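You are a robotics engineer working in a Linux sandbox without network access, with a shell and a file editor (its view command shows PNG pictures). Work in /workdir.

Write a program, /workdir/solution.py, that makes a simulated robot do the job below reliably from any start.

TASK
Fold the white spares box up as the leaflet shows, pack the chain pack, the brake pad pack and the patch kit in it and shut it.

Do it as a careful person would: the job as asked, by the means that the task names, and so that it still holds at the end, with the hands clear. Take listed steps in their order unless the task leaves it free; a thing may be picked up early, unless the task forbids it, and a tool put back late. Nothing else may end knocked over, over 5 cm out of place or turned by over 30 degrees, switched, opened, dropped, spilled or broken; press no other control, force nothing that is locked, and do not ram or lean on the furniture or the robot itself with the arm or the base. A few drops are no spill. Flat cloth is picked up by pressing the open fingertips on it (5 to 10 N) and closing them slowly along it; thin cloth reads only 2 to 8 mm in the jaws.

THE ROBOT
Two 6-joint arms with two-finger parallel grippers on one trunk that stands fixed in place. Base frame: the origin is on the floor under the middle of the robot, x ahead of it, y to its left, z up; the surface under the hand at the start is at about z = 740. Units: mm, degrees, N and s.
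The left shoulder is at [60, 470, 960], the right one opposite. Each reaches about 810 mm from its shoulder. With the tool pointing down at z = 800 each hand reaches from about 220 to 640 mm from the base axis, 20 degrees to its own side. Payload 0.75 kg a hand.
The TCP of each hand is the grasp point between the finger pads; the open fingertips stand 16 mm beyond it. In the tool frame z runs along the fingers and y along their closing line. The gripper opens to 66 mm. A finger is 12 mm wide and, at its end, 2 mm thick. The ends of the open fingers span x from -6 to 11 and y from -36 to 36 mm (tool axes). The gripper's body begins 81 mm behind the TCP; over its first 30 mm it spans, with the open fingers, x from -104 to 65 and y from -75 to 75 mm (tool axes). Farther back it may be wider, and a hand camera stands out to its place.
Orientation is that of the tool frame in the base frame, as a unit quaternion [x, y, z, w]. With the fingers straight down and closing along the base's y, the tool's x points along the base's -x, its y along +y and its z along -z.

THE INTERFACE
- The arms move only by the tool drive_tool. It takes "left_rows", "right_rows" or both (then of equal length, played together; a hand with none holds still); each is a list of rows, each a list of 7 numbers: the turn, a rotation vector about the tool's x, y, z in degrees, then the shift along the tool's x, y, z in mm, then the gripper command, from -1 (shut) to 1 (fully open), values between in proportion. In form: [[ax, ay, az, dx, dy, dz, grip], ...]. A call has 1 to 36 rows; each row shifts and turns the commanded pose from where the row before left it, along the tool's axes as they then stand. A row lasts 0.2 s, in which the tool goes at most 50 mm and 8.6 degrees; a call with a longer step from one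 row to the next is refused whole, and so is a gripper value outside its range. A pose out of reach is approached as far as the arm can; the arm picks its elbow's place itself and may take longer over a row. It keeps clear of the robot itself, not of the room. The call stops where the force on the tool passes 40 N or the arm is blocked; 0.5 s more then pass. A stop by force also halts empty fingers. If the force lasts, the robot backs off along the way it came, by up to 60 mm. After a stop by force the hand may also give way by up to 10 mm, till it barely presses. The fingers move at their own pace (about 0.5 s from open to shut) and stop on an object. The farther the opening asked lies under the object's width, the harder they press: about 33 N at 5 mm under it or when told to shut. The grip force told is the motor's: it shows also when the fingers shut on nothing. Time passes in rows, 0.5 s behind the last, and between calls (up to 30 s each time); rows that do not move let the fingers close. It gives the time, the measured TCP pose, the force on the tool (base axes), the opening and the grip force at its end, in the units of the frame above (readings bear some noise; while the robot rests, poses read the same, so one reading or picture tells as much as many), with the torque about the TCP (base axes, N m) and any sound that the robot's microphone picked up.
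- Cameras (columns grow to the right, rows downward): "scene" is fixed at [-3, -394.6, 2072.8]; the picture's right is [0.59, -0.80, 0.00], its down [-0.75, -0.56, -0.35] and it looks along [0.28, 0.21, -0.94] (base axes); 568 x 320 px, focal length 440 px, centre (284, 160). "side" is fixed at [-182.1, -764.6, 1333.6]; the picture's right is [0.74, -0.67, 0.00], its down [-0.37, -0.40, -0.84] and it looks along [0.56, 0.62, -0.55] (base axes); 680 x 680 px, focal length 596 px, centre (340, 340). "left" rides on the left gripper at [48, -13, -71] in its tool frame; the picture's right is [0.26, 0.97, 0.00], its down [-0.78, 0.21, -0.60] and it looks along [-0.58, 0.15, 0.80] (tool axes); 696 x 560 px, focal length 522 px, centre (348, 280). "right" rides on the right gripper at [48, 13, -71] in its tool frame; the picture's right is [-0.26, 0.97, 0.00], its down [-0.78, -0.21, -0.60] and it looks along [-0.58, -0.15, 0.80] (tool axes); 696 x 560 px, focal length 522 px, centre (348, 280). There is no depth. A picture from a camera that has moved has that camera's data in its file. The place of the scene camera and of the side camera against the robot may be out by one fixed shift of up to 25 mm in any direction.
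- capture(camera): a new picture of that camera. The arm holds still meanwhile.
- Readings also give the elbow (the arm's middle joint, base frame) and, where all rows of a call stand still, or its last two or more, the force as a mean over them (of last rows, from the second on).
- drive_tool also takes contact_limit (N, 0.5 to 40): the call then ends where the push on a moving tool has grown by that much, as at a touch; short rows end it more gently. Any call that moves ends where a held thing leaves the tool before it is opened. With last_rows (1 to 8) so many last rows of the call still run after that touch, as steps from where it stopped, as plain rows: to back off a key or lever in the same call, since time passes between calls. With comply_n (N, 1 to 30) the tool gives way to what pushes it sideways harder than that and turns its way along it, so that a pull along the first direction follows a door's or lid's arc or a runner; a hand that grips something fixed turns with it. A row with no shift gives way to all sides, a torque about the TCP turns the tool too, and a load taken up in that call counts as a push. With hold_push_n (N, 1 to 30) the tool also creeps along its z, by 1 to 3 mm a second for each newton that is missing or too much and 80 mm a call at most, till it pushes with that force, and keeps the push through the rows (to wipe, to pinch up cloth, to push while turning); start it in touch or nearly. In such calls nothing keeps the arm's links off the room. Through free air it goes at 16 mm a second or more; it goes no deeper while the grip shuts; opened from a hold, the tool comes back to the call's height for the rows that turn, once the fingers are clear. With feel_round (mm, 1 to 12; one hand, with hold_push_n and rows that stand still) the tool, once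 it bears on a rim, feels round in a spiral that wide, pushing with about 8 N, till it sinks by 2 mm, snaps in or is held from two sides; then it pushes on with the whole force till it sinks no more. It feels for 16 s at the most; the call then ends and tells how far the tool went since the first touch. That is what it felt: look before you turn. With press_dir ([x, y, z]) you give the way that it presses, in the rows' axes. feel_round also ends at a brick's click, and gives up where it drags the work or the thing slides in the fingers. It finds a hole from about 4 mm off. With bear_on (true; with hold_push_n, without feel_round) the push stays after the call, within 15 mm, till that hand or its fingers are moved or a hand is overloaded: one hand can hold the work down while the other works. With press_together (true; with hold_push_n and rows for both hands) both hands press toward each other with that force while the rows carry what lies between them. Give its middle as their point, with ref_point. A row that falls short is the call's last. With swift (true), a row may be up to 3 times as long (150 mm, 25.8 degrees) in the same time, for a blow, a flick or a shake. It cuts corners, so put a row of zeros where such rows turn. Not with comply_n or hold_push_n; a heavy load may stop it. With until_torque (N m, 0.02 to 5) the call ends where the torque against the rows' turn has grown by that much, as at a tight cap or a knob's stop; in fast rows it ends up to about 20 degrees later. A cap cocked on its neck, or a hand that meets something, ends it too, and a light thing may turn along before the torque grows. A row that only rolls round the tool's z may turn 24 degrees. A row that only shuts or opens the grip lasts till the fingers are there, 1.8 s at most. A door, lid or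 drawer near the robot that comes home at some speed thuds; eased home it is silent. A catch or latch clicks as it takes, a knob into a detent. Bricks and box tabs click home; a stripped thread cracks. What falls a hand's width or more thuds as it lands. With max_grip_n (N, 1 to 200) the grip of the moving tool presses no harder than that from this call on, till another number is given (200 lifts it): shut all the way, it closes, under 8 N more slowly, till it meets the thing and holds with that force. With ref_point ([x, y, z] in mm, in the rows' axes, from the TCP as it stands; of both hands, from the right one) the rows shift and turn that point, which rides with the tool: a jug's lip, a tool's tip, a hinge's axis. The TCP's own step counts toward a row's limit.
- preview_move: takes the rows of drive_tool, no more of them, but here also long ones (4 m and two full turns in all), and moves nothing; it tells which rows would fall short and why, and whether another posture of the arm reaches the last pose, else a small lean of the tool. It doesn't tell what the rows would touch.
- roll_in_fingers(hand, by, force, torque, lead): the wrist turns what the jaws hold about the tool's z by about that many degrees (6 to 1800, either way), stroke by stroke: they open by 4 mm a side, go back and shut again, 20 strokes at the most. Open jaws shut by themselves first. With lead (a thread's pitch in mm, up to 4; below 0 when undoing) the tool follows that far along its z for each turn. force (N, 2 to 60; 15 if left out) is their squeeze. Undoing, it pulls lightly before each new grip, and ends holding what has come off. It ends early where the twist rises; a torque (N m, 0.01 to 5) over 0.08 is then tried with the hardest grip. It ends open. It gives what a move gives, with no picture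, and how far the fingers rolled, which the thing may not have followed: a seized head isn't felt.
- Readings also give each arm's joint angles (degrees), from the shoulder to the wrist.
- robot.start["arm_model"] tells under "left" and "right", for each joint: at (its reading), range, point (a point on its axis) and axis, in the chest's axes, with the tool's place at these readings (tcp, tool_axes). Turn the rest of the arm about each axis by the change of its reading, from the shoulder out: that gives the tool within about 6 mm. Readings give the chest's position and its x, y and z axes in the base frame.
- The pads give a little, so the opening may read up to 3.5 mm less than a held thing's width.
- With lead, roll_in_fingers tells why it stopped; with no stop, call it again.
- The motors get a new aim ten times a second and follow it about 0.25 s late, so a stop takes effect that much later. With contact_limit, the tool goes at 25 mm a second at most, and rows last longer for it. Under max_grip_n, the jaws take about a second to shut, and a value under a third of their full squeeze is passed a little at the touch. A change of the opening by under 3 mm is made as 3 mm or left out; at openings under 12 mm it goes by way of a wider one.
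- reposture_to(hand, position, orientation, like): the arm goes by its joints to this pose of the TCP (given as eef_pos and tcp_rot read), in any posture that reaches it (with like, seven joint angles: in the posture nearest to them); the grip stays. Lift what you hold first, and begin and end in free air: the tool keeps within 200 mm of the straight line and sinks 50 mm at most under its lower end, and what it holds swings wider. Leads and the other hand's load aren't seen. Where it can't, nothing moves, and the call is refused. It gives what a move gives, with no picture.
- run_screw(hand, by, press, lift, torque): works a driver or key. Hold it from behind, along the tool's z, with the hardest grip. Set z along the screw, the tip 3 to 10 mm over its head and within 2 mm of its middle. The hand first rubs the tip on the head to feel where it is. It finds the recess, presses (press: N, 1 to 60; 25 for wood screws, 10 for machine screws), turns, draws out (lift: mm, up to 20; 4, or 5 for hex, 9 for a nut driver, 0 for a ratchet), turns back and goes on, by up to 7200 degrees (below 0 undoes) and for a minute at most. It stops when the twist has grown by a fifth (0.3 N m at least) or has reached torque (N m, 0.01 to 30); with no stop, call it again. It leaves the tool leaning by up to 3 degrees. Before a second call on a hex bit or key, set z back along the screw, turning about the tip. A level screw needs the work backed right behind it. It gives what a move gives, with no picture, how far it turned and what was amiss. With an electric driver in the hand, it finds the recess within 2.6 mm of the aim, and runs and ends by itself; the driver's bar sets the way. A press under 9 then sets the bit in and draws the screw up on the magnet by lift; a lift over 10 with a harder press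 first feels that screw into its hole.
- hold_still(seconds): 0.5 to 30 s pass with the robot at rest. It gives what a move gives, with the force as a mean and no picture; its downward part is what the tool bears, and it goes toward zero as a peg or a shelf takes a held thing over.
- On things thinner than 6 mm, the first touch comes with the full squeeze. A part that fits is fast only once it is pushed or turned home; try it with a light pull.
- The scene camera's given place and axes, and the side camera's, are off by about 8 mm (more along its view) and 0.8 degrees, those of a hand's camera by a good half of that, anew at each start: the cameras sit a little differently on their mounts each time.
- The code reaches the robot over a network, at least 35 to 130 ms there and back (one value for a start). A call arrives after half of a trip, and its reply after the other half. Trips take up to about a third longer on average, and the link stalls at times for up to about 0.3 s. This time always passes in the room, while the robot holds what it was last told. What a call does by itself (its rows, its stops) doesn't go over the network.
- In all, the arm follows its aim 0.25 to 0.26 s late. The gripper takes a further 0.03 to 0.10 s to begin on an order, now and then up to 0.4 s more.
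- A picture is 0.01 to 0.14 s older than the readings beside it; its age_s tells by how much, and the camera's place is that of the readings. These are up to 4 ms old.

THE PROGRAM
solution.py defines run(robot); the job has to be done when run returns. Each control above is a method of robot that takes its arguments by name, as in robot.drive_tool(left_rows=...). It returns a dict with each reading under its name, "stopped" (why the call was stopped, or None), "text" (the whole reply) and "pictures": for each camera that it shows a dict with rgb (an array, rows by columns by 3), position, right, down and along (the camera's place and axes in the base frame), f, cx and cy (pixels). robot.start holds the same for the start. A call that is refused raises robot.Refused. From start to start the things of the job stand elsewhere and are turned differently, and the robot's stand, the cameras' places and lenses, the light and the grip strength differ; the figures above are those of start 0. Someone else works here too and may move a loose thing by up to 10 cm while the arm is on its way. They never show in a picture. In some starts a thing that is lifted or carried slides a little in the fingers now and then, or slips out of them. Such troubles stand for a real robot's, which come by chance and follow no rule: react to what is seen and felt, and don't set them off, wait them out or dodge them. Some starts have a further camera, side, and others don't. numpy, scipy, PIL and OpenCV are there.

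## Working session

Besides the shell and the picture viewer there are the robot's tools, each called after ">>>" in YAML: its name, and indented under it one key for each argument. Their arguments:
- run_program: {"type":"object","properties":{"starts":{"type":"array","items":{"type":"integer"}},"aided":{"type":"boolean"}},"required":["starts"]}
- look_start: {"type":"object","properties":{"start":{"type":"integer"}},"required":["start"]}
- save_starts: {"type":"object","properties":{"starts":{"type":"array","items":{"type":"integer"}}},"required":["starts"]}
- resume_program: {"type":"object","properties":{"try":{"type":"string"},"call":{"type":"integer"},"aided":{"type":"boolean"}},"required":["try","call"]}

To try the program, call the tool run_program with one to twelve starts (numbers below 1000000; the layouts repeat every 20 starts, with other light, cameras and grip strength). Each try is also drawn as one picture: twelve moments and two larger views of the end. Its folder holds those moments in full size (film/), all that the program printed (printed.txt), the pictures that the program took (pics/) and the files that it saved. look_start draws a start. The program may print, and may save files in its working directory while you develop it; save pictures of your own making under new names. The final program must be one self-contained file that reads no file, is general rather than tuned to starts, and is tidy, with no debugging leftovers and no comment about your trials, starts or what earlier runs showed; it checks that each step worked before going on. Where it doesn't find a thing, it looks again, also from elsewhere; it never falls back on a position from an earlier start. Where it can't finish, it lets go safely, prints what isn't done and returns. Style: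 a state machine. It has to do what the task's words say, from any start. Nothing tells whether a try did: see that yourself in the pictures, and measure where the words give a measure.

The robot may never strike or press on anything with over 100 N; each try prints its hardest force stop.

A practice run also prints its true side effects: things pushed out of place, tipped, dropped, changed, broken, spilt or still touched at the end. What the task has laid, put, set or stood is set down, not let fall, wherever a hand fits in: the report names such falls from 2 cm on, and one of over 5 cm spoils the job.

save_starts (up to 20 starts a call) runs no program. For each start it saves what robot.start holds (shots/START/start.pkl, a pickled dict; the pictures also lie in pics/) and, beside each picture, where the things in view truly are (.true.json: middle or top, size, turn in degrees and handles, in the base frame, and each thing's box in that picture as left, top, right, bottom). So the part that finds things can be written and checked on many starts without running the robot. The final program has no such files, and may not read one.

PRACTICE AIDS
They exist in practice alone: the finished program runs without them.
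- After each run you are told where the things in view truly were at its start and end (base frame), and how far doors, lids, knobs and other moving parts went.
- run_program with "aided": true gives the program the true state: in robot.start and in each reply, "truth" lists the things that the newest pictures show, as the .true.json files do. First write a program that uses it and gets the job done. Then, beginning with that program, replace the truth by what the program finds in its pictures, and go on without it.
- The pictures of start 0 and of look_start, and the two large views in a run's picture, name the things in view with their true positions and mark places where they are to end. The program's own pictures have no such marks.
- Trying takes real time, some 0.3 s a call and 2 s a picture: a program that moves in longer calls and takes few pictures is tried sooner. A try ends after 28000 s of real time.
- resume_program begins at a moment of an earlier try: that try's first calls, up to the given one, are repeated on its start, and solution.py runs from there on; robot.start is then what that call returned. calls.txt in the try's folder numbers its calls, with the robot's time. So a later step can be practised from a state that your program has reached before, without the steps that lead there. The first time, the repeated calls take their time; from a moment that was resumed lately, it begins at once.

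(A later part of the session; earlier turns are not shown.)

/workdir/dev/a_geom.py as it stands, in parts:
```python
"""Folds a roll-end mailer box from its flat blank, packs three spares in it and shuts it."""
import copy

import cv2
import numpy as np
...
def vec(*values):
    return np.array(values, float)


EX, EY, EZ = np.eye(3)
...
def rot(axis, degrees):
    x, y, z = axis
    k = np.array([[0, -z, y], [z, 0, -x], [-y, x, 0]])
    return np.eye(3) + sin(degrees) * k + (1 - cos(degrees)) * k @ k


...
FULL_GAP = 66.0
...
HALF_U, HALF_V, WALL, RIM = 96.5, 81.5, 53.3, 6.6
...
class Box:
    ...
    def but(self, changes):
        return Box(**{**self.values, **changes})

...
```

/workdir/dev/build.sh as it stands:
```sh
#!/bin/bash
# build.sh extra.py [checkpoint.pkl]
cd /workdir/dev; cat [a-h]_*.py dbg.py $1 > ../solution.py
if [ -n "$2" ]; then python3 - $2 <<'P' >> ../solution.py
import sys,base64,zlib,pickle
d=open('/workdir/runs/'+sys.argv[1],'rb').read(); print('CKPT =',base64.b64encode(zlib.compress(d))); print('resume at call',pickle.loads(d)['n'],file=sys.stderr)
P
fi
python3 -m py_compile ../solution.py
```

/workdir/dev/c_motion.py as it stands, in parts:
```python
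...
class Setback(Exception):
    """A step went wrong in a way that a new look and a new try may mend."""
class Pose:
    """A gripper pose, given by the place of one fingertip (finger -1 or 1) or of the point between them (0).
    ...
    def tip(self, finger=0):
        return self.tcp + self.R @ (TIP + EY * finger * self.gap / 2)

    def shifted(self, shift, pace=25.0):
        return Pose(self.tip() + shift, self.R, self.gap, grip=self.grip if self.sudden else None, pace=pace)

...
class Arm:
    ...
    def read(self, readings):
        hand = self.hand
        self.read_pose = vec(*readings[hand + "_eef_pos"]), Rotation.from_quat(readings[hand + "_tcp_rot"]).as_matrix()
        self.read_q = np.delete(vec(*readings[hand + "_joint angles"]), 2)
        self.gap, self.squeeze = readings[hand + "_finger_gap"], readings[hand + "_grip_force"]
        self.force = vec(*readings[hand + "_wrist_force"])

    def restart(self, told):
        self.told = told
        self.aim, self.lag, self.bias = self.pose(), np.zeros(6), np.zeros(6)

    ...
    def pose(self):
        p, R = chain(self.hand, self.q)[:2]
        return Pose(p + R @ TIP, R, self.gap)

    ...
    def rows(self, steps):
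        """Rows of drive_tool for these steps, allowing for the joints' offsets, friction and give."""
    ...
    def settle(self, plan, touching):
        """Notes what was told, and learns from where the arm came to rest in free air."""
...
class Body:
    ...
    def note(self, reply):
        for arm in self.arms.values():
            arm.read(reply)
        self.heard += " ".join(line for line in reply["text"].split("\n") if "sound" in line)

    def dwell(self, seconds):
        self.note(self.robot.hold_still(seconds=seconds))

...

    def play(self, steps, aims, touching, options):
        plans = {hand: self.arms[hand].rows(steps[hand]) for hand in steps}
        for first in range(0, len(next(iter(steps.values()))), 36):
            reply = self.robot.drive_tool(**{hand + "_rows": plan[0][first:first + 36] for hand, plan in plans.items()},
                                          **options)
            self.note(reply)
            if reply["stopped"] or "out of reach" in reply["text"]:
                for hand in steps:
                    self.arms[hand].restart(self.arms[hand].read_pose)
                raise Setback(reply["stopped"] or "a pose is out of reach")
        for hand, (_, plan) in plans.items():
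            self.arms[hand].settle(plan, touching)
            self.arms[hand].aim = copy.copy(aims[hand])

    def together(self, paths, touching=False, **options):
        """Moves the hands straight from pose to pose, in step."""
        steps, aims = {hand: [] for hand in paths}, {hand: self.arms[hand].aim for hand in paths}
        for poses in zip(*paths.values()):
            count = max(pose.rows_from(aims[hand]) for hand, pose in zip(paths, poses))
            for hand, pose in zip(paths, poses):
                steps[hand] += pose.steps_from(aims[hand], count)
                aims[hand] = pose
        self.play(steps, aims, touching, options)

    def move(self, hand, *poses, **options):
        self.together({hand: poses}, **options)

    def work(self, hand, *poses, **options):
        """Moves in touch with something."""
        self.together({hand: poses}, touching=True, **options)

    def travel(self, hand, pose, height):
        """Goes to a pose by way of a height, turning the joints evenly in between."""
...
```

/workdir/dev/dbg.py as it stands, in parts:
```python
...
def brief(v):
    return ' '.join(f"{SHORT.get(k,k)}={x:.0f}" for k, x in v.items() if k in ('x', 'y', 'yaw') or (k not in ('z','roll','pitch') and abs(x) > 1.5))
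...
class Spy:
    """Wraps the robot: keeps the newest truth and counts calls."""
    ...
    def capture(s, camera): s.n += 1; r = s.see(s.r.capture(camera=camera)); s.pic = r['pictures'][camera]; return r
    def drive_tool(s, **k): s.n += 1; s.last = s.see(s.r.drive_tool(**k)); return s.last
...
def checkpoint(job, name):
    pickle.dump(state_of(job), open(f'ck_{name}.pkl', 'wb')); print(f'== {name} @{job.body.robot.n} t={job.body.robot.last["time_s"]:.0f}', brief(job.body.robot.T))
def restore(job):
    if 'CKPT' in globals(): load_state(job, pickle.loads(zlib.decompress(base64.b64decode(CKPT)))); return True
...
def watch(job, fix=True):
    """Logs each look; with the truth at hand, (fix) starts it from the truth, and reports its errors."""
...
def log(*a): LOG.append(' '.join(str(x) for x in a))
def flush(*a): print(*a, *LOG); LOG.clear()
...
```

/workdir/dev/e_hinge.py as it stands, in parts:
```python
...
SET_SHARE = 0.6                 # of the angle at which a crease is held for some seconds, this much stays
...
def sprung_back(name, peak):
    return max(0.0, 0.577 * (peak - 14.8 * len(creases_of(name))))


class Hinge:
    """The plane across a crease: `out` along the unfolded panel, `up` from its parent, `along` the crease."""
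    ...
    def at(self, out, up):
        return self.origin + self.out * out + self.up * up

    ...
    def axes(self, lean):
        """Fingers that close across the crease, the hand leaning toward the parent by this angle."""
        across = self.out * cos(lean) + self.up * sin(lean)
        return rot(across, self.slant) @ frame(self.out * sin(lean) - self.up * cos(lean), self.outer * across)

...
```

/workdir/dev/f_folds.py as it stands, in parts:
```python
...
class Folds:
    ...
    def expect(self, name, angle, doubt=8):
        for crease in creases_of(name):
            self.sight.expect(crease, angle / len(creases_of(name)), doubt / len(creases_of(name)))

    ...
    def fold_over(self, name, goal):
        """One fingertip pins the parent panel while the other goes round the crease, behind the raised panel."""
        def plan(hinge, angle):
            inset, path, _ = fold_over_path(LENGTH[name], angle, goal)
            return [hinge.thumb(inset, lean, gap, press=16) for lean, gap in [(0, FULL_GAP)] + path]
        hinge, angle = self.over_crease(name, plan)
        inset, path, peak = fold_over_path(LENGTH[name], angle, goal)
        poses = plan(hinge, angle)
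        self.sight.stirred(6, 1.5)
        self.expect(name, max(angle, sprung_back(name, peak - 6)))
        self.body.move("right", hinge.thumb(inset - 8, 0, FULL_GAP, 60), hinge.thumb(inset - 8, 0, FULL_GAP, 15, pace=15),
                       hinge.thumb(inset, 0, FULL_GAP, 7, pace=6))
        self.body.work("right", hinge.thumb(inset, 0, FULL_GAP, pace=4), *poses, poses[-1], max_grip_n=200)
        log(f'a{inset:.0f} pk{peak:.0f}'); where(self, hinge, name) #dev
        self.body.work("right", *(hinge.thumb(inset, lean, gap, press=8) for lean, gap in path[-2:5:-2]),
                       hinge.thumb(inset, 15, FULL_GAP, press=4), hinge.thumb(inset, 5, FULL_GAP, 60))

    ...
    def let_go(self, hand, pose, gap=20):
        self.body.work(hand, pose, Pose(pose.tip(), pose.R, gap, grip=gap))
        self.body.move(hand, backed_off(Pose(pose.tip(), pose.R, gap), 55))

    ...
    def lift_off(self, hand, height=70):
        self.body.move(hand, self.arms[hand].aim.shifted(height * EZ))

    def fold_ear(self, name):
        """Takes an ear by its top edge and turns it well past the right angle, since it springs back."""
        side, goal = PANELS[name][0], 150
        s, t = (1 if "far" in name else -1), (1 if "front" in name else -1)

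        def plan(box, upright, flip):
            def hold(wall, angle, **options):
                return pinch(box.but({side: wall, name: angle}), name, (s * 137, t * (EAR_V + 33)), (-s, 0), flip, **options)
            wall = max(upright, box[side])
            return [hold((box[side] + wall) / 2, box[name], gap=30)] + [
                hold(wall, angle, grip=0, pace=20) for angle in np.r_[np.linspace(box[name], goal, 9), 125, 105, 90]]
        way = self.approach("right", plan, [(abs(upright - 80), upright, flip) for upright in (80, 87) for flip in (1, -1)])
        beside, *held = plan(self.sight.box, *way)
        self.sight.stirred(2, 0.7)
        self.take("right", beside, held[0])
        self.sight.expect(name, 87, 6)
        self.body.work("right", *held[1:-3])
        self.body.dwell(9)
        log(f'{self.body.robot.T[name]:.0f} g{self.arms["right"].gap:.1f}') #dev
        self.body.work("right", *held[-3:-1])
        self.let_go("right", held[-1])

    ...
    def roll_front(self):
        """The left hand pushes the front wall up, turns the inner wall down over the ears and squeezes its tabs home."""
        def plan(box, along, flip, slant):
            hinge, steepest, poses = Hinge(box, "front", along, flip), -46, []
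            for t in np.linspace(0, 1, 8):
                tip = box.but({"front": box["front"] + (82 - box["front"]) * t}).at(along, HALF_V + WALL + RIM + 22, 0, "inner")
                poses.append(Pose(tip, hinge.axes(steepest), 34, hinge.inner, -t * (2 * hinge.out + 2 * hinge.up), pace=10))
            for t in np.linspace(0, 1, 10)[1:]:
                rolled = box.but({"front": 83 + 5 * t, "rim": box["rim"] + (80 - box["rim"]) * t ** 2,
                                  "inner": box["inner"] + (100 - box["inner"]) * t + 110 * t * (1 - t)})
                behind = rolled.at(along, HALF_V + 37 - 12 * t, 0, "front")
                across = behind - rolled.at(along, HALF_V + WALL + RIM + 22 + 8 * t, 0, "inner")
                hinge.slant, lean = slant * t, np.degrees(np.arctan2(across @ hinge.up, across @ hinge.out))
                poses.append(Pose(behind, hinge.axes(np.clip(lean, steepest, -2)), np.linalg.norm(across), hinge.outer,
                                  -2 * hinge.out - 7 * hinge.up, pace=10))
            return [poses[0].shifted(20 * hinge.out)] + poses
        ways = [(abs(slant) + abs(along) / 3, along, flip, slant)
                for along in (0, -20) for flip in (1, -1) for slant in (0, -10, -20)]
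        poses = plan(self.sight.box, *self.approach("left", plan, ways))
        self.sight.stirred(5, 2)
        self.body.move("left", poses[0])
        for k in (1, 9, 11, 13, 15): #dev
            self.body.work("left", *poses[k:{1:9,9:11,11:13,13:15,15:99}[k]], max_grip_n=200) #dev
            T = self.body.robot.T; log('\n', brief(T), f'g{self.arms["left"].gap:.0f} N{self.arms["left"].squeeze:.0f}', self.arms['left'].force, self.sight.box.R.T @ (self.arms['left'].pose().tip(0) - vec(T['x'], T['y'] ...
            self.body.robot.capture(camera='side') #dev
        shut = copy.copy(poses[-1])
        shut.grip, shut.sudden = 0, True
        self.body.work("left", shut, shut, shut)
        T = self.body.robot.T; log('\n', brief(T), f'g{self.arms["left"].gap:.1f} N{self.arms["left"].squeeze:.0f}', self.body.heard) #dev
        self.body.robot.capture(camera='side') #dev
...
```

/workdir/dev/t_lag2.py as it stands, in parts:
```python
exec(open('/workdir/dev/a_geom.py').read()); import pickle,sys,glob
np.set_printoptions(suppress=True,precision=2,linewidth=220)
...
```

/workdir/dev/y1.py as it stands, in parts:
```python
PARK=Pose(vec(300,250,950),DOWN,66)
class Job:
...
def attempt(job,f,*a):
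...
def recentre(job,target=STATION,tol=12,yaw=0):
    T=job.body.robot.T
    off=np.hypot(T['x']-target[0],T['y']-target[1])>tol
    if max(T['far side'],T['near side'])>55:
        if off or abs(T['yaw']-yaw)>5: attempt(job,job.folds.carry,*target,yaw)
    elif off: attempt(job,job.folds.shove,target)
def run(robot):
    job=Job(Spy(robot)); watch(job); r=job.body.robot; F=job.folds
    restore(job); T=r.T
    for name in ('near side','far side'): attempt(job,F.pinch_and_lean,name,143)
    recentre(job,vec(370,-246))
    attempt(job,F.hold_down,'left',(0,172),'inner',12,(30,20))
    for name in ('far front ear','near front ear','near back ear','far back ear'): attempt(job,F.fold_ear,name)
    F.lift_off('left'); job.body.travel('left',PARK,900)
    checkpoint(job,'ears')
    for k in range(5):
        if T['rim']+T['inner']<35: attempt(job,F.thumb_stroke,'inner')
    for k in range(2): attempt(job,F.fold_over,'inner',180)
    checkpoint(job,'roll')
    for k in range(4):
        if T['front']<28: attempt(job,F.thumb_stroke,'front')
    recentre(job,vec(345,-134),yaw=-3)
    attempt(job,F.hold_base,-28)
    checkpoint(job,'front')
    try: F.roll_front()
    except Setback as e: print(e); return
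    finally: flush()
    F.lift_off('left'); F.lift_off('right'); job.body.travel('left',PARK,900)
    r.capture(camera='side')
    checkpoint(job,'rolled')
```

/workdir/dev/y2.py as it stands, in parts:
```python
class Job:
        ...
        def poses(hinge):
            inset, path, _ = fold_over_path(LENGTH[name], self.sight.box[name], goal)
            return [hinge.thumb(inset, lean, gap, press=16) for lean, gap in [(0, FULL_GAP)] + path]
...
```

>>> resume_program:
  try: "032_start0"
  call: 93
  aided: true

```text
start 0: the program ran to its end; ended at 517 s after 113 calls; force stops 0; side effects: spares box is still touched; spares box inner is still touched; picture: runs/039_start0/film.png
truly, at the start (base frame, mm): white spares box middle [374.0, -262.0, 741.0], turned -176.0 degrees; chain pack middle [496.0, 101.0, 759.0], turned -104.0 degrees; white spares box inside top [374.0, -264.0, 743.0], turned -176.0 degrees; brake pad pack middle [411.0, 125.0, 758.0], turned -108.0 degrees; patch kit middle [329.0, 148.0, 758.0], turned -111.0 degrees; spares board middle [411.0, 125.0, 744.0], turned -106.0 degrees; white spares box front wall middle [367.0, -154.0, 741.0], turned to -0.0 degrees (shut 90.0, open 0.0); white spares box left side middle [497.0, -254.0, 741.0], turned to 0.0 degrees (shut 90.0, open 0.0); white spares box back wall middle [381.0, -370.0, 741.0], turned to -0.0 degrees (shut 90.0, open 0.0); white spares box right side middle [251.0, -271.0, 741.0], turned to 0.0 degrees (shut 90.0, open 0.0); white spares box wall top middle [365.0, -124.0, 741.0], turned to -0.0 degrees (shut 90.0, open 0.0); white spares box inner wall middle [363.0, -95.0, 741.0], turned to -0.0 degrees (shut 90.0, open 0.0); white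 spares box left front ear middle [489.0, -146.0, 741.0], turned to -0.0 degrees (shut 90.0, open 0.0); white spares box left back ear middle [504.0, -361.0, 741.0], turned to 0.0 degrees (shut 90.0, open 0.0); white spares box right front ear middle [244.0, -163.0, 741.0], turned to -0.0 degrees (shut 90.0, open 0.0); white spares box right back ear middle [259.0, -378.0, 741.0], turned to 0.0 degrees (shut 90.0, open 0.0)
truly, at the end (base frame, mm): white spares box middle [347.0, -143.0, 741.0], turned 178.0 degrees; chain pack middle [496.0, 101.0, 759.0], turned -104.0 degrees; white spares box inside top [347.0, -145.0, 743.0], turned 178.0 degrees; brake pad pack middle [411.0, 125.0, 758.0], turned -108.0 degrees; patch kit middle [329.0, 148.0, 758.0], turned -111.0 degrees; white spares box wall top middle [351.0, -66.0, 798.0], turned to 13.4 degrees (shut 90.0, open 0.0); white spares box inner wall middle [349.0, -93.0, 798.0], turned to 80.0 degrees (shut 90.0, open 0.0); white spares box front wall middle [351.0, -63.0, 768.0], turned to 93.6 degrees (shut 90.0, open 0.0); white spares box right front ear middle [274.0, -77.0, 772.0], turned to 121.0 degrees (shut 90.0, open 0.0); white spares box back wall middle [343.0, -251.0, 742.0], turned to 0.0 degrees (shut 90.0, open 0.0); white spares box right back ear middle [272.0, -219.0, 772.0], turned to 88.8 degrees (shut 90.0, open 0.0); white spares box left back ear middle [415.0, -225.0, 772.0], turned to 89.0 degrees (shut 90.0, open 0.0); white spares box left front ear middle [427.0, -86.0, 771.0], turned to 126.0 degrees (shut 90.0, open 0.0); white spares box right side middle [247.0, -139.0, 768.0], turned to 81.3 degrees (shut 90.0, open 0.0); white spares box left side middle [448.0, -148.0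, 768.0], turned to 81.4 degrees (shut 90.0, open 0.0); white spares box lid middle [338.0, -354.0, 742.0], turned to -0.0 degrees (shut 90.0, open 0.0)
truly, parts that move: white spares box front wall turns from 90 (shut) to 0 (open) degrees: -0 at the start, -3 to 93.6 on the way, 93.6 at the end; white spares box left side turns from 90 (shut) to 0 (open) degrees: 0 at the start, 0 to 86.3 on the way, 81.4 at the end; white spares box back wall turns from 90 (shut) to 0 (open) degrees: -0 at the start, -1 to 0.2 on the way, 0 at the end; white spares box right side turns from 90 (shut) to 0 (open) degrees: 0 at the start, 0 to 87.6 on the way, 81.3 at the end; white spares box wall top turns from 90 (shut) to 0 (open) degrees: -0 at the start, -0.1 to 29.2 on the way, 13.4 at the end; white spares box inner wall turns from 90 (shut) to 0 (open) degrees: -0 at the start, -0.8 to 136.6 on the way, 80 at the end; white spares box left front ear turns from 90 (shut) to 0 (open) degrees: -0 at the start, -1.3 to 150.2 on the way, 126 at the end; white spares box left back ear turns from 90 (shut) to 0 (open) degrees: 0 at the start, -1.2 to 150.8 on the way, 89 at the end
pinch near side -> 75.2 !! the place is out of reach
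pinch far side -> 73.0 !! the place is out of reach
carry 370.0 -> x=376 y=-239 yaw=-0 FS=74 NS=75 [10 1 0 -1 0 ] g1.8
hold_ left -> None [4 30 0 ]
fold_ far front ear -> 89.3 [110 87 -1 ] g1.8 150 g1.8
fold_ near front ear -> 87.3 [85 80 -1 ] g1.8 147 g1.8
fold_ near back ear -> 89.5 [99 87 1 ] g1.8 151 g1.8
fold_ far back ear -> 89.7 [84 80 1 ] g1.8 151 g1.8
== ears @143 t=363 x=368 y=-237 yaw=-2 FS=74 NS=76 FFE=89 FBE=90 NFE=87 NBE=90
thumb inner -> -0.8 [79 0 1 0 ] 0:g?61 -0,0,-0/g60/N10/A-5/F19 -0,4,-1/g49/N0/A-3/F17
thumb inner -> 6.5 [79 0 1 0 ] 3:g?62 -0,4,-1/g60/N10/A-6/F18 -0,26,26/g53/N12/A-3/F20
thumb inner -> 13.7 [79 0 1 0 ] 13:g?62 -0,8,7/g60/N10/A-8/F18 -0,29,35/g50/N5/A-3/F16
thumb inner -> 31.9 [79 0 1 0 ] 23:g?62 -0,10,14/g60/N10/A-13/F19 !! stopped in row 8 (right hand): the held thing left the tool; the comma
fold_ inner -> 64.7 [77 0 1 0 ] a24 pk146 -0,18,121/g15/N0/A-19/F13
fold_ inner -> 70.5 [61 0 1 0 ] a53 pk158 -0,22,137/g31/N0/A-49/F18
== roll @178 t=453 x=363 y=-273 yaw=-1 FS=74 NS=76 rim=13 inner=70 FFE=89 FBE=89 NFE=87 NBE=89
thumb front -> 18.5 [79 0 1 0 ] 0:g?67 0,13,74/g63/N10/A-5/F24 43,20,78/g57/N9/A-6/F20
thumb front -> 33.1 [79 0 1 0 ] 19:g?68 18,13,71/g60/N9/A-8/F24 70,13,71/g49/N10/A-6/F18
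carry 345.0 -> x=346 y=-145 yaw=-3 front=33 FS=74 NS=75 rim=13 inner=71 FFE=89 FBE=89 NFE=87 NBE=89 [17 1 0 -1 0 ] g1.8
hold_ -28 -> x=347 y=-143 yaw=-3 front=33 FS=74 NS=75 rim=13 inner=71 FFE=89 FBE=89 NFE=87 NBE=89 [20 26 ]
== front @200 t=507 x=347 y=-143 yaw=-3 front=33 FS=74 NS=75 rim=13 inner=71 FFE=89 FBE=89 NFE=87 NBE=89
stopped in row 3 (left hand): the held thing left the tool; the commanded pose is now the measured one
[114 -20 1 -10 ] 
 x=347 y=-143 yaw=-3 front=76 FS=74 NS=75 rim=14 inner=82 FFE=98 FBE=89 NFE=87 NBE=89 g34 N2 [-4.  10.2  4.5] [-18.3  80.   55.2]
```

```bash
cd /workdir/dev; python3 - <<'E'
s=open('c_motion.py').read()
a=s.index("    def play(self"); b=s.index("    def together(self")
s=s[:a]+'''    def play(self, steps, aims, touching, options):
        """Runs the steps in calls of drive_tool. Card that springs out of the fingers ends a call but not the move."""
        while any(steps.values()):
            plans = {hand: self.arms[hand].rows(steps[hand][:36]) for hand in steps}
            reply = self.robot.drive_tool(**{hand + "_rows": rows for hand, (rows, _) in plans.items()}, **options)
            self.note(reply)
            done = 36
            if reply["stopped"] or "out of reach" in reply["text"]:
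                for hand in steps:
                    self.arms[hand].restart(self.arms[hand].read_pose)
                slip = re.search(r"row (\\d+).*left the tool", reply["stopped"] or "")
                if not slip or not touching:
                    raise Setback(reply["stopped"] or "a pose is out of reach")
                done = int(slip[1])
                log('(slip)') #dev
            else:
                for hand, (_, plan) in plans.items():
                    self.arms[hand].settle(plan, touching)
            steps = {hand: rest[done:] for hand, rest in steps.items()}
        for hand, aim in aims.items():
            self.arms[hand].aim = copy.copy(aim)

'''+s[b:]
open('c_motion.py','w').write(s)
s=open('a_geom.py').read()
s=s.replace("import copy\n","import copy\nimport re\n")
open('a_geom.py','w').write(s)
E
sed -i 's/name,143/name,142/' y1.py; ./build.sh y1.py 032_start0/ck_sides.pkl; grep -n "stopped" ../runs/039_start0/calls.txt | head -3; tail -3 ../runs/039_start0/calls.txt | cut -c1-300
```

```text
204 514.6 s drive_tool
205 514.6 s capture
206 516.5 s drive_toolresume at call 93
```

>>> resume_program:
  try: "032_start0"
  call: 93
  aided: true

```text
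start 0: the program ran to its end; ended at 574 s after 128 calls; force stops 0; side effects: spares box is still touched; spares box right back ear is still touched; picture: runs/040_start0/film.png
truly, at the start (base frame, mm): white spares box middle [374.0, -262.0, 741.0], turned -176.0 degrees; chain pack middle [496.0, 101.0, 759.0], turned -104.0 degrees; white spares box inside top [374.0, -264.0, 743.0], turned -176.0 degrees; brake pad pack middle [411.0, 125.0, 758.0], turned -108.0 degrees; patch kit middle [329.0, 148.0, 758.0], turned -111.0 degrees; spares board middle [411.0, 125.0, 744.0], turned -106.0 degrees; white spares box front wall middle [367.0, -154.0, 741.0], turned to -0.0 degrees (shut 90.0, open 0.0); white spares box left side middle [497.0, -254.0, 741.0], turned to 0.0 degrees (shut 90.0, open 0.0); white spares box back wall middle [381.0, -370.0, 741.0], turned to -0.0 degrees (shut 90.0, open 0.0); white spares box right side middle [251.0, -271.0, 741.0], turned to 0.0 degrees (shut 90.0, open 0.0); white spares box wall top middle [365.0, -124.0, 741.0], turned to -0.0 degrees (shut 90.0, open 0.0); white spares box inner wall middle [363.0, -95.0, 741.0], turned to -0.0 degrees (shut 90.0, open 0.0); white spares box left front ear middle [489.0, -146.0, 741.0], turned to -0.0 degrees (shut 90.0, open 0.0); white spares box left back ear middle [504.0, -361.0, 741.0], turned to 0.0 degrees (shut 90.0, open 0.0); white spares box right front ear middle [244.0, -163.0, 741.0], turned to -0.0 degrees (shut 90.0, open 0.0); white spares box right back ear middle [259.0, -378.0, 741.0], turned to 0.0 degrees (shut 90.0, open 0.0)
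truly, at the end (base frame, mm): white spares box middle [346.0, -137.0, 741.0], turned 177.0 degrees; chain pack middle [496.0, 101.0, 759.0], turned -104.0 degrees; white spares box inside top [346.0, -138.0, 743.0], turned 177.0 degrees; brake pad pack middle [411.0, 125.0, 758.0], turned -108.0 degrees; patch kit middle [329.0, 148.0, 758.0], turned -111.0 degrees; white spares box back wall middle [341.0, -245.0, 741.0], turned to 0.0 degrees (shut 90.0, open 0.0); white spares box right back ear middle [272.0, -213.0, 771.0], turned to 85.6 degrees (shut 90.0, open 0.0); white spares box left back ear middle [413.0, -220.0, 771.0], turned to 86.8 degrees (shut 90.0, open 0.0); white spares box right side middle [247.0, -131.0, 768.0], turned to 83.8 degrees (shut 90.0, open 0.0); white spares box left side middle [446.0, -142.0, 768.0], turned to 82.8 degrees (shut 90.0, open 0.0); white spares box right front ear middle [281.0, -53.0, 771.0], turned to 85.9 degrees (shut 90.0, open 0.0); white spares box left front ear middle [421.0, -62.0, 771.0], turned to 88.5 degrees (shut 90.0, open 0.0); white spares box front wall middle [352.0, -29.0, 742.0], turned to 0.1 degrees (shut 90.0, open 0.0); white spares box wall top middle [354.0, 1.0, 742.0], turned to 2.5 degrees (shut 90.0, open 0.0); white spares box inner wall middle [354.0, 10.0, 767.0], turned to 75.6 degrees (shut 90.0, open 0.0); white spares box lid middle [335.0, -348.0, 741.0], turned to -0.0 degrees (shut 90.0, open 0.0)
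truly, parts that move: white spares box front wall turns from 90 (shut) to 0 (open) degrees: -0 at the start, -2.5 to 0.9 on the way, 0.1 at the end; white spares box left side turns from 90 (shut) to 0 (open) degrees: 0 at the start, 0 to 141.3 on the way, 82.8 at the end; white spares box back wall turns from 90 (shut) to 0 (open) degrees: -0 at the start, -0.5 to 0.7 on the way, 0 at the end; white spares box right side turns from 90 (shut) to 0 (open) degrees: 0 at the start, 0 to 140.2 on the way, 83.8 at the end; white spares box wall top turns from 90 (shut) to 0 (open) degrees: -0 at the start, -0 to 12 on the way, 2.5 at the end; white spares box inner wall turns from 90 (shut) to 0 (open) degrees: -0 at the start, -0 to 145.4 on the way, 75.6 at the end; white spares box left front ear turns from 90 (shut) to 0 (open) degrees: -0 at the start, -10.8 to 150 on the way, 88.5 at the end; white spares box left back ear turns from 90 (shut) to 0 (open) degrees: 0 at the start, -11 to 150.2 on the way, 86.8 at the end
pinch near side -> 82.9 [41 0 -1 0 ] 90/g2/N32/A-2/F3 140/g2/N32/A-20/F4
pinch far side -> 84.2 [100 0 -1 0 ] 90/g2/N33/A-1/F2 141/g2/N32/A-17/F7
carry 370.0 -> x=376 y=-243 yaw=-0 FS=84 NS=82 [7 1 0 -1 0 ] g1.8
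hold_ left -> None [4 30 0 ]
fold_ far front ear -> 89.2 [82 80 -1 ] g1.8 150 g1.8
fold_ near front ear -> 86.5 [79 80 -1 ] g1.8 146 g1.8
fold_ near back ear -> 89.3 [80 80 1 ] g1.8 150 g1.8
fold_ far back ear -> 89.2 [82 80 1 ] g1.8 150 g1.8
== ears @159 t=428 x=365 y=-241 yaw=-4 FS=83 NS=83 FFE=89 FBE=89 NFE=86 NBE=89
thumb inner -> 13.7 [80 0 1 0 ] 0:g?61 -0,0,-0/g58/N10/A-3/F16 -0,12,37/g52/N9/A-4/F18
thumb inner -> 24.4 [80 0 1 0 ] 14:g?62 -0,0,14/g59/N10/A-7/F17 -0,9,55/g47/N7/A-5/F16
thumb inner -> 43.2 [79 0 1 0 ] 25:g?62 -0,1,25/g59/N10/A-12/F18 -0,12,86/g38/N0/A-13/F19
fold_ inner -> 69.3 [79 0 1 0 ] a26 pk146 -0,9,136/g16/N0/A-23/F11
fold_ inner -> 75.7 [60 0 1 0 ] a49 pk158 -0,10,145/g27/N0/A-45/F17
== roll @187 t=500 x=364 y=-272 yaw=-1 FS=83 NS=83 rim=3 inner=76 FFE=89 FBE=89 NFE=86 NBE=89
thumb front -> 0.1 [79 0 1 0 ] -0:g?67 -0,1,67/g56/N6/A-3/F27 -0,6,110/g45/N0/A-5/F17
thumb front -> 0.0 [78 0 1 0 ] -0:g?67 -0,1,64/g56/N7/A-2/F29 -0,6,110/g43/N0/A-3/F14
thumb front -> 0.0 [78 0 1 0 ] -1:g?67 -0,1,62/g55/N8/A-1/F30 0,4,110/g42/N0/A-3/F17
thumb front -> 0.0 [77 0 1 0 ] -0:g?67 -0,1,61/g55/N6/A0/F25 -0,6,106/g44/N0/A-3/F17
carry 345.0 -> x=346 y=-137 yaw=-3 FS=83 NS=83 rim=2 inner=76 FFE=88 FBE=89 NFE=86 NBE=89 [18 1 0 -1 0 ] g1.8
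hold_ -28 -> x=346 y=-137 yaw=-3 FS=83 NS=84 rim=2 inner=76 FFE=88 FBE=87 NFE=86 NBE=86 [20 26 ]
== front @221 t=574 x=346 y=-137 yaw=-3 FS=83 NS=84 rim=2 inner=76 FFE=88 FBE=87 NFE=86 NBE=86
the place is out of reach
```

```bash
cd /workdir/dev; python3 - <<'E'
s=open('f_folds.py').read()
s=s.replace('''        self.expect(name, max(angle, sprung_back(name, peak - 6)))
''','''        self.expect(name, max(angle, SET_SHARE * (peak - 10)))
''')
s=s.replace('''        log(f'a{inset:.0f} pk{peak:.0f}')''','''        self.body.dwell(9)
        log(f'a{inset:.0f} pk{peak:.0f}')''')
open('f_folds.py','w').write(s)
E
cat y0.py > y1.py; cat >> y1.py <<'E'
def run(robot):
    job=Job(Spy(robot)); watch(job); r=job.body.robot; F=job.folds
    restore(job); T=r.T
    for k in range(2): attempt(job,F.fold_over,'inner',180); print(brief(T))
    checkpoint(job,'roll')
    for k in range(3):
        if T['front']<28: attempt(job,F.thumb_stroke,'front')
    recentre(job,vec(345,-134),yaw=-3)
    attempt(job,F.hold_base,-28)
    checkpoint(job,'front')
    try: F.roll_front()
    except Setback as e: print(e); return
    finally: flush()
    F.lift_off('left'); F.lift_off('right'); job.body.travel('left',PARK,900)
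    r.capture(camera='side')
    checkpoint(job,'rolled')
E
sed -i 's/range(2): attempt(job,F.fold_over/range(1): attempt(job,F.fold_over/' y1.py; ./build.sh y1.py 040_start0/ck_roll.pkl
```

```text
resume at call 187
```

>>> resume_program:
  try: "040_start0"
  call: 187
  aided: true

```text
start 0: the program ran to its end; ended at 600 s after 49 calls; force stops 0; side effects: none; picture: runs/041_start0/film.png
truly, at the start (base frame, mm): white spares box middle [374.0, -262.0, 741.0], turned -176.0 degrees; chain pack middle [496.0, 101.0, 759.0], turned -104.0 degrees; white spares box inside top [374.0, -264.0, 743.0], turned -176.0 degrees; brake pad pack middle [411.0, 125.0, 758.0], turned -108.0 degrees; patch kit middle [329.0, 148.0, 758.0], turned -111.0 degrees; spares board middle [411.0, 125.0, 744.0], turned -106.0 degrees; white spares box front wall middle [367.0, -154.0, 741.0], turned to -0.0 degrees (shut 90.0, open 0.0); white spares box left side middle [497.0, -254.0, 741.0], turned to 0.0 degrees (shut 90.0, open 0.0); white spares box back wall middle [381.0, -370.0, 741.0], turned to -0.0 degrees (shut 90.0, open 0.0); white spares box right side middle [251.0, -271.0, 741.0], turned to 0.0 degrees (shut 90.0, open 0.0); white spares box wall top middle [365.0, -124.0, 741.0], turned to -0.0 degrees (shut 90.0, open 0.0); white spares box inner wall middle [363.0, -95.0, 741.0], turned to -0.0 degrees (shut 90.0, open 0.0); white spares box left front ear middle [489.0, -146.0, 741.0], turned to -0.0 degrees (shut 90.0, open 0.0); white spares box left back ear middle [504.0, -361.0, 741.0], turned to 0.0 degrees (shut 90.0, open 0.0); white spares box right front ear middle [244.0, -163.0, 741.0], turned to -0.0 degrees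 (shut 90.0, open 0.0); white spares box right back ear middle [259.0, -378.0, 741.0], turned to 0.0 degrees (shut 90.0, open 0.0)
truly, at the end (base frame, mm): white spares box middle [345.0, -145.0, 742.0], turned 177.0 degrees; chain pack middle [496.0, 101.0, 759.0], turned -104.0 degrees; white spares box inside top [345.0, -147.0, 743.0], turned 177.0 degrees; brake pad pack middle [411.0, 125.0, 758.0], turned -108.0 degrees; patch kit middle [329.0, 148.0, 758.0], turned -111.0 degrees; white spares box right back ear middle [272.0, -221.0, 771.0], turned to 88.5 degrees (shut 90.0, open 0.0); white spares box left back ear middle [412.0, -227.0, 771.0], turned to 88.5 degrees (shut 90.0, open 0.0); white spares box right side middle [246.0, -141.0, 768.0], turned to 83.3 degrees (shut 90.0, open 0.0); white spares box back wall middle [341.0, -253.0, 742.0], turned to -0.0 degrees (shut 90.0, open 0.0); white spares box left side middle [444.0, -150.0, 768.0], turned to 84.6 degrees (shut 90.0, open 0.0); white spares box inner wall middle [350.0, -53.0, 796.0], turned to 91.5 degrees (shut 90.0, open 0.0); white spares box right front ear middle [279.0, -62.0, 771.0], turned to 86.5 degrees (shut 90.0, open 0.0); white spares box left front ear middle [419.0, -69.0, 771.0], turned to 87.3 degrees (shut 90.0, open 0.0); white spares box front wall middle [350.0, -47.0, 762.0], turned to 51.0 degrees (shut 90.0, open 0.0); white spares box wall top middle [351.0, -29.0, 786.0], turned to 22.1 degrees (shut 90.0, open 0.0); white spares box lid middle [336.0, -356.0, 741.0], turned to 0.0 degrees (shut 90.0, open 0.0)
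truly, parts that move: white spares box front wall turns from 90 (shut) to 0 (open) degrees: -0 at the start, -2.5 to 90.6 on the way, 51 at the end; white spares box left side turns from 90 (shut) to 0 (open) degrees: 0 at the start, 0 to 141.3 on the way, 84.6 at the end; white spares box back wall turns from 90 (shut) to 0 (open) degrees: -0 at the start, -0.5 to 0.7 on the way, -0 at the end; white spares box right side turns from 90 (shut) to 0 (open) degrees: 0 at the start, 0 to 140.2 on the way, 83.3 at the end; white spares box wall top turns from 90 (shut) to 0 (open) degrees: -0 at the start, -0 to 50.4 on the way, 22.1 at the end; white spares box inner wall turns from 90 (shut) to 0 (open) degrees: -0 at the start, -0 to 155 on the way, 91.5 at the end; white spares box left front ear turns from 90 (shut) to 0 (open) degrees: -0 at the start, -10.8 to 150 on the way, 87.3 at the end; white spares box left back ear turns from 90 (shut) to 0 (open) degrees: 0 at the start, -11 to 150.2 on the way, 88.5 at the end
fold_ inner -> 92.5 [69 0 1 0 ] a55 pk169 -0,13,155/g30/N4/A-51/F18
x=364 y=-281 yaw=-0 FS=83 NS=83 rim=3 inner=92 FFE=89 FBE=89 NFE=86 NBE=89
== roll @193 t=522 x=364 y=-281 yaw=-0 FS=83 NS=83 rim=3 inner=92 FFE=89 FBE=89 NFE=86 NBE=89
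thumb front -> 18.6 [79 0 1 0 ] -0:g?67 0,2,92/g64/N10/A-5/F28 44,5,100/g58/N10/A-6/F20
thumb front -> 33.2 [78 0 1 0 ] 18:g?68 18,3,93/g63/N9/A-10/F26 68,3,93/g51/N9/A-7/F17
carry 345.0 -> x=346 y=-144 yaw=-3 front=33 FS=82 NS=83 rim=3 inner=93 FFE=88 FBE=88 NFE=86 NBE=88 [15 1 0 -1 0 ] g1.8
hold_ -28 -> x=347 y=-143 yaw=-3 front=33 FS=82 NS=83 rim=3 inner=93 FFE=88 FBE=88 NFE=86 NBE=88 [20 26 ]
== front @215 t=574 x=347 y=-143 yaw=-3 front=33 FS=82 NS=83 rim=3 inner=93 FFE=88 FBE=88 NFE=86 NBE=88
[111 -20 1 -10 ] 
 x=347 y=-143 yaw=-3 front=75 FS=83 NS=83 rim=3 inner=104 FFE=89 FBE=88 NFE=86 NBE=88 g34 N1 [-3.2  7.8  3.2] [-16.4  78.8  49.5] 
 x=347 y=-143 yaw=-3 front=88 FS=87 NS=86 rim=3 inner=107 FFE=105 FBE=88 NFE=103 NBE=88 g28 N7 [-2.6  7.7 11.8] [-16.1  72.2  47.8] 
 x=347 y=-143 yaw=-3 front=90 FS=88 NS=88 rim=7 inner=135 FFE=90 FBE=88 NFE=90 NBE=88 g21 N3 [-1.   7.3  7.7] [-16.8  73.7  38.6] 
 x=347 y=-143 yaw=-3 front=90 FS=88 NS=88 rim=16 inner=133 FFE=90 FBE=88 NFE=90 NBE=88 g18 N8 [-2.   8.7 10.7] [-16.7  73.6  37.2] 
 x=347 y=-143 yaw=-3 front=90 FS=88 NS=88 rim=42 inner=126 FFE=90 FBE=88 NFE=90 NBE=88 g12 N18 [-4.  13.6 14.8] [-16.4  76.4  35.2] 
 x=347 y=-143 yaw=-3 front=91 FS=89 NS=89 rim=50 inner=125 FFE=90 FBE=88 NFE=90 NBE=88 g9.1 N33 
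== rolled @236 t=600 x=345 y=-145 yaw=-3 front=51 FS=85 NS=83 rim=22 inner=92 FFE=87 FBE=88 NFE=86 NBE=88
```

```bash
cd /workdir/dev; python3 - <<'E'
s=open('f_folds.py').read()
a=s.index("        for k in (1, 9, 11, 13, 15): #dev")
s=s[:a]+'''        def show(k): T = self.body.robot.T; log('\\n', k, brief(T), f'g{self.arms["left"].gap:.1f} N{self.arms["left"].squeeze:.0f}', self.arms['left'].force, self.sight.box.R.T @ (self.arms['left'].pose().tip(0) - vec(T['x'], T['y'], 740)), self.body.heard) #dev
        self.body.work("left", *poses[1:], max_grip_n=200)
        show(0) #dev
        R, box = poses[-1].R, self.sight.box
        foot = box.at((poses[-1].tip() - box.origin) @ box.u, HALF_V - RIM / 2, 11)
        self.body.work("left", Pose(poses[-1].tip(), R, 17, grip=17), Pose(foot, R, 17, push=-3 * EZ, pace=6))
        show(1) #dev
        self.body.work("left", Pose(foot, R, 10, grip=0), Pose(foot, R, 10, grip=0))
        show(2) #dev
        self.body.dwell(5); self.body.robot.capture(camera='left')
        show(3) #dev
        self.body.work("left", Pose(foot, rot(box.u, 12) @ R, 10, grip=0, push=-8 * EZ, pace=6))
        show(4) #dev
        self.body.work("left", Pose(foot, R, 10, grip=0))
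        self.let_go("left", Pose(foot, R, 10, grip=0), 24)
'''
open('f_folds.py','w').write(s)
E
cat y0.py > y1.py; cat >> y1.py <<'E'
def run(robot):
    job=Job(Spy(robot)); watch(job); r=job.body.robot; F=job.folds
    restore(job); T=r.T
    try: F.roll_front()
    except Setback as e: print(e); return
    finally: flush()
    F.lift_off('left'); F.lift_off('right'); job.body.travel('left',PARK,900)
    r.capture(camera='side')
    checkpoint(job,'rolled')
E
./build.sh y1.py 041_start0/ck_front.pkl
```

```text
resume at call 215
```

>>> resume_program:
  try: "041_start0"
  call: 215
  aided: true

```text
start 0: the program ran to its end; ended at 587 s after 5 calls; force stops 1, the hardest at 50 N; side effects: spares box is still touched; spares box front is still touched; spares box roll is still touched; spares box inner is still touched; picture: runs/042_start0/film.png
truly, at the start (base frame, mm): white spares box middle [374.0, -262.0, 741.0], turned -176.0 degrees; chain pack middle [496.0, 101.0, 759.0], turned -104.0 degrees; white spares box inside top [374.0, -264.0, 743.0], turned -176.0 degrees; brake pad pack middle [411.0, 125.0, 758.0], turned -108.0 degrees; patch kit middle [329.0, 148.0, 758.0], turned -111.0 degrees; spares board middle [411.0, 125.0, 744.0], turned -106.0 degrees; white spares box front wall middle [367.0, -154.0, 741.0], turned to -0.0 degrees (shut 90.0, open 0.0); white spares box left side middle [497.0, -254.0, 741.0], turned to 0.0 degrees (shut 90.0, open 0.0); white spares box back wall middle [381.0, -370.0, 741.0], turned to -0.0 degrees (shut 90.0, open 0.0); white spares box right side middle [251.0, -271.0, 741.0], turned to 0.0 degrees (shut 90.0, open 0.0); white spares box wall top middle [365.0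, -124.0, 741.0], turned to -0.0 degrees (shut 90.0, open 0.0); white spares box inner wall middle [363.0, -95.0, 741.0], turned to -0.0 degrees (shut 90.0, open 0.0); white spares box left front ear middle [489.0, -146.0, 741.0], turned to -0.0 degrees (shut 90.0, open 0.0); white spares box left back ear middle [504.0, -361.0, 741.0], turned to 0.0 degrees (shut 90.0, open 0.0); white spares box right front ear middle [244.0, -163.0, 741.0], turned to -0.0 degrees (shut 90.0, open 0.0); white spares box right back ear middle [259.0, -378.0, 741.0], turned to 0.0 degrees (shut 90.0, open 0.0)
truly, at the end (base frame, mm): white spares box middle [348.0, -143.0, 741.0], turned 177.0 degrees; chain pack middle [496.0, 101.0, 759.0], turned -104.0 degrees; white spares box inside top [348.0, -145.0, 743.0], turned 177.0 degrees; brake pad pack middle [411.0, 125.0, 758.0], turned -108.0 degrees; patch kit middle [329.0, 148.0, 758.0], turned -111.0 degrees; white spares box wall top middle [352.0, -59.0, 798.0], turned to 3.2 degrees (shut 90.0, open 0.0); white spares box inner wall middle [350.0, -84.0, 795.0], turned to 103.3 degrees (shut 90.0, open 0.0); white spares box front wall middle [351.0, -60.0, 768.0], turned to 87.2 degrees (shut 90.0, open 0.0); white spares box back wall middle [343.0, -251.0, 742.0], turned to 0.0 degrees (shut 90.0, open 0.0); white spares box right back ear middle [274.0, -219.0, 771.0], turned to 88.5 degrees (shut 90.0, open 0.0); white spares box left back ear middle [413.0, -225.0, 770.0], turned to 88.5 degrees (shut 90.0, open 0.0); white spares box left front ear middle [421.0, -69.0, 770.0], turned to 91.8 degrees (shut 90.0, open 0.0); white spares box right side middle [248.0, -138.0, 768.0], turned to 83.9 degrees (shut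 90.0, open 0.0); white spares box left side middle [446.0, -148.0, 768.0], turned to 85.1 degrees (shut 90.0, open 0.0); white spares box lid middle [338.0, -354.0, 742.0], turned to -0.0 degrees (shut 90.0, open 0.0); white spares box right lid wing middle [225.0, -352.0, 742.0], turned to 0.1 degrees (shut 90.0, open 0.0)
truly, parts that move: white spares box front wall turns from 90 (shut) to 0 (open) degrees: -0 at the start, -0 to 91.4 on the way, 87.2 at the end; white spares box left side turns from 90 (shut) to 0 (open) degrees: 0 at the start, 0 to 92 on the way, 85.1 at the end; white spares box back wall turns from 90 (shut) to 0 (open) degrees: -0 at the start, -0.1 to -0 on the way, 0 at the end; white spares box right side turns from 90 (shut) to 0 (open) degrees: 0 at the start, 0 to 90.1 on the way, 83.9 at the end; white spares box wall top turns from 90 (shut) to 0 (open) degrees: -0 at the start, -0.7 to 13.3 on the way, 3.2 at the end; white spares box inner wall turns from 90 (shut) to 0 (open) degrees: -0 at the start, -0 to 155 on the way, 103.3 at the end; white spares box left front ear turns from 90 (shut) to 0 (open) degrees: -0 at the start, -0 to 124.4 on the way, 91.8 at the end; white spares box left back ear turns from 90 (shut) to 0 (open) degrees: 0 at the start, 0 to 88.8 on the way, 88.5 at the end
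stopped in row 5 (left hand): the force on the tool passed its limit at 50 N (the readings are from after the stop); the commanded pose is now the measured one
[111 -20 1 -10 ] 
 0 x=348 y=-143 yaw=-3 front=91 FS=92 NS=90 inner=108 FFE=124 FBE=88 NFE=118 NBE=88 g20.3 N33 [-6.6 20.7 28.8] [-15.   71.1  57.5]
```

```bash
cd /workdir/dev; python3 - <<'E'
s=open('f_folds.py').read()
a=s.index("            hinge, steepest, poses = Hinge(box"); b=s.index("        ways = [(abs(slant) + abs(along) / 3, along, flip, slant)\n                for along in (0, -20)")
s=s[:a]+'''            hinge, steepest = Hinge(box, "front", along, flip), -46
            poses = [Pose(box.but({"front": angle}).at(along, HALF_V + 39, 0, "front"), hinge.axes(steepest), FULL_GAP,
                          hinge.outer, -3 * hinge.out * (angle > 70), pace=12) for angle in np.linspace(box["front"] - 14, 84, 8)]
            for t in np.linspace(0, 1, 10):
                rolled = box.but({"front": 81 + 7 * t ** 2, "rim": box["rim"] + (60 - box["rim"]) * t ** 3,
                                  "inner": box["inner"] + (118 - box["inner"]) * t + 70 * t * (1 - t)})
                behind = rolled.at(along, HALF_V + 37 - 15 * t, 0, "front")
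                across = behind - rolled.at(along, HALF_V + WALL + RIM + 26 + 10 * t, 0, "inner")
                hinge.slant, lean = slant * t, np.degrees(np.arctan2(across @ hinge.up, across @ hinge.out))
                poses.append(Pose(behind, hinge.axes(np.clip(lean, steepest, -2)), max(14, np.linalg.norm(across)), hinge.outer,
                                  -4 * t * hinge.up, pace=6))
            return [poses[0].shifted(35 * hinge.out + 12 * hinge.up)] + poses
'''+s[b:]
s=s.replace('''        self.body.work("left", *poses[1:], max_grip_n=200)
        show(0) #dev
''','''        self.body.work("left", *poses[1:9], max_grip_n=200)
        show(-1) #dev
        self.body.work("left", *poses[9:13])
        show(-1) #dev
        self.body.work("left", *poses[13:])
        show(0) #dev
''')
open('f_folds.py','w').write(s)
E
./build.sh y1.py 041_start0/ck_front.pkl
```

```text
resume at call 215
```

>>> resume_program:
  try: "041_start0"
  call: 215
  aided: true

```text
start 0: the program ran to its end; ended at 598 s after 11 calls; force stops 0; side effects: spares box is still touched; spares box front is still touched; spares box inner is still touched; picture: runs/043_start0/film.png
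truly, at the start (base frame, mm): white spares box middle [374.0, -262.0, 741.0], turned -176.0 degrees; chain pack middle [496.0, 101.0, 759.0], turned -104.0 degrees; white spares box inside top [374.0, -264.0, 743.0], turned -176.0 degrees; brake pad pack middle [411.0, 125.0, 758.0], turned -108.0 degrees; patch kit middle [329.0, 148.0, 758.0], turned -111.0 degrees; spares board middle [411.0, 125.0, 744.0], turned -106.0 degrees; white spares box front wall middle [367.0, -154.0, 741.0], turned to -0.0 degrees (shut 90.0, open 0.0); white spares box left side middle [497.0, -254.0, 741.0], turned to 0.0 degrees (shut 90.0, open 0.0); white spares box back wall middle [381.0, -370.0, 741.0], turned to -0.0 degrees (shut 90.0, open 0.0); white spares box right side middle [251.0, -271.0, 741.0], turned to 0.0 degrees (shut 90.0, open 0.0); white spares box wall top middle [365.0, -124.0, 741.0], turned to -0.0 degrees (shut 90.0, open 0.0); white spares box inner wall middle [363.0, -95.0, 741.0], turned to -0.0 degrees (shut 90.0, open 0.0); white spares box left front ear middle [489.0, -146.0, 741.0], turned to -0.0 degrees (shut 90.0, open 0.0); white spares box left back ear middle [504.0, -361.0, 741.0], turned to 0.0 degrees (shut 90.0, open 0.0); white spares box right front ear middle [244.0, -163.0, 741.0], turned to -0.0 degrees (shut 90.0, open 0.0); white spares box right back ear middle [259.0, -378.0, 741.0], turned to 0.0 degrees (shut 90.0, open 0.0)
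truly, at the end (base frame, mm): white spares box middle [348.0, -153.0, 742.0], turned 177.0 degrees; chain pack middle [496.0, 101.0, 759.0], turned -104.0 degrees; white spares box inside top [348.0, -155.0, 743.0], turned 177.0 degrees; brake pad pack middle [411.0, 125.0, 758.0], turned -108.0 degrees; patch kit middle [329.0, 148.0, 758.0], turned -111.0 degrees; white spares box wall top middle [352.0, -75.0, 797.0], turned to 50.7 degrees (shut 90.0, open 0.0); white spares box inner wall middle [352.0, -79.0, 773.0], turned to 124.0 degrees (shut 90.0, open 0.0); white spares box front wall middle [352.0, -72.0, 768.0], turned to 90.5 degrees (shut 90.0, open 0.0); white spares box right front ear middle [284.0, -71.0, 769.0], turned to 90.0 degrees (shut 90.0, open 0.0); white spares box right back ear middle [276.0, -228.0, 769.0], turned to 88.4 degrees (shut 90.0, open 0.0); white spares box back wall middle [343.0, -261.0, 742.0], turned to -0.1 degrees (shut 90.0, open 0.0); white spares box right side middle [251.0, -148.0, 768.0], turned to 87.8 degrees (shut 90.0, open 0.0); white spares box left back ear middle [413.0, -235.0, 769.0], turned to 88.4 degrees (shut 90.0, open 0.0); white spares box left side middle [446.0, -158.0, 768.0], turned to 87.8 degrees (shut 90.0, open 0.0); white spares box lid middle [338.0, -364.0, 742.0], turned to 0.0 degrees (shut 90.0, open 0.0); spares board middle [411.0, 125.0, 744.0], turned -106.0 degrees
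truly, parts that move: white spares box front wall turns from 90 (shut) to 0 (open) degrees: -0 at the start, -0 to 90.5 on the way, 90.5 at the end; white spares box left side turns from 90 (shut) to 0 (open) degrees: 0 at the start, 0 to 87.8 on the way, 87.8 at the end; white spares box back wall turns from 90 (shut) to 0 (open) degrees: -0 at the start, -0.1 to -0 on the way, -0.1 at the end; white spares box right side turns from 90 (shut) to 0 (open) degrees: 0 at the start, 0 to 87.8 on the way, 87.8 at the end; white spares box wall top turns from 90 (shut) to 0 (open) degrees: -0 at the start, -0 to 50.7 on the way, 50.7 at the end; white spares box inner wall turns from 90 (shut) to 0 (open) degrees: -0 at the start, -0 to 130.5 on the way, 124 at the end; white spares box left front ear turns from 90 (shut) to 0 (open) degrees: -0 at the start, -0 to 90 on the way, 90 at the end; white spares box left back ear turns from 90 (shut) to 0 (open) degrees: 0 at the start, 0 to 88.5 on the way, 88.4 at the end
a pose is out of reach
[115 -20 1 -10 ] 
 -1 x=347 y=-143 yaw=-3 front=83 FS=82 NS=82 rim=3 inner=93 FFE=88 FBE=88 NFE=88 NBE=88 g66.1 N0 [-2.9  9.4  0.3] [-19.4  63.   61.9]  (slip) 
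 -1 x=347 y=-143 yaw=-3 front=85 FS=84 NS=84 rim=4 inner=110 FFE=89 FBE=88 NFE=89 NBE=88 g31.1 N2 [-2.8  5.9  0. ] [-15.6  72.4  46.3]  
 0 x=348 y=-152 yaw=-2 front=90 FS=86 NS=86 rim=16 inner=129 FFE=90 FBE=88 NFE=90 NBE=88 g16.1 N12 [-4.5  9.4  8.9] [-14.7  74.5  46.2]  
 1 x=348 y=-151 yaw=-2 front=90 FS=87 NS=87 rim=17 inner=130 FFE=90 FBE=88 NFE=90 NBE=88 g18.9 N12 [-0.9 -0.8 16.9] [-15.1  73.4  39.4]  
 2 x=348 y=-151 yaw=-3 front=90 FS=87 NS=87 rim=24 inner=129 FFE=90 FBE=88 NFE=90 NBE=88 g16.1 N27 [-3.8  9.9 12.2] [-15.7  74.8  38.8]  
 3 x=348 y=-153 yaw=-3 front=90 FS=88 NS=88 rim=50 inner=124 FFE=90 FBE=88 NFE=90 NBE=88 g9.1 N33 [-2.6  3.8 10.6] [-14.6  78.   38. ]
```

```bash
cd /workdir/dev; python3 - <<'E'
s=open('f_folds.py').read()
s=s.replace('''at(along, HALF_V + 39, 0, "front"), hinge.axes(steepest)''','''at(along, HALF_V + 34, 0, "front"), hinge.axes(steepest)''')
s=s.replace('''behind = rolled.at(along, HALF_V + 37 - 15 * t, 0, "front")''','''behind = rolled.at(along, HALF_V + 30 - 16 * t, 0, "front")''')
s=s.replace('''HALF_V + WALL + RIM + 26 + 10 * t, 0, "inner")''','''HALF_V + WALL + RIM + 40 + 5 * t, 0, "inner")''')
s=s.replace('''-4 * t * hinge.up, pace=6))''','''-2 * hinge.out - 6 * t * hinge.up, pace=6))''')
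a=s.index("        R, box = poses[-1].R, self.sight.box")
s=s[:a]+'''        R, box = poses[-1].R, self.sight.box
        foot = poses[-1].tip()
        self.body.work("left", Pose(foot, R, 10, grip=0, push=-5 * EZ), Pose(foot, R, 10, grip=0, push=-5 * EZ))
        show(2) #dev
        self.body.dwell(5); self.body.robot.capture(camera='left')
        show(3) #dev
        self.body.work("left", Pose(foot, R, 10, grip=0))
        self.let_go("left", Pose(foot, R, 10, grip=0), 24)
'''
open('f_folds.py','w').write(s)
E
./build.sh y1.py 041_start0/ck_front.pkl
```

```text
resume at call 215
```

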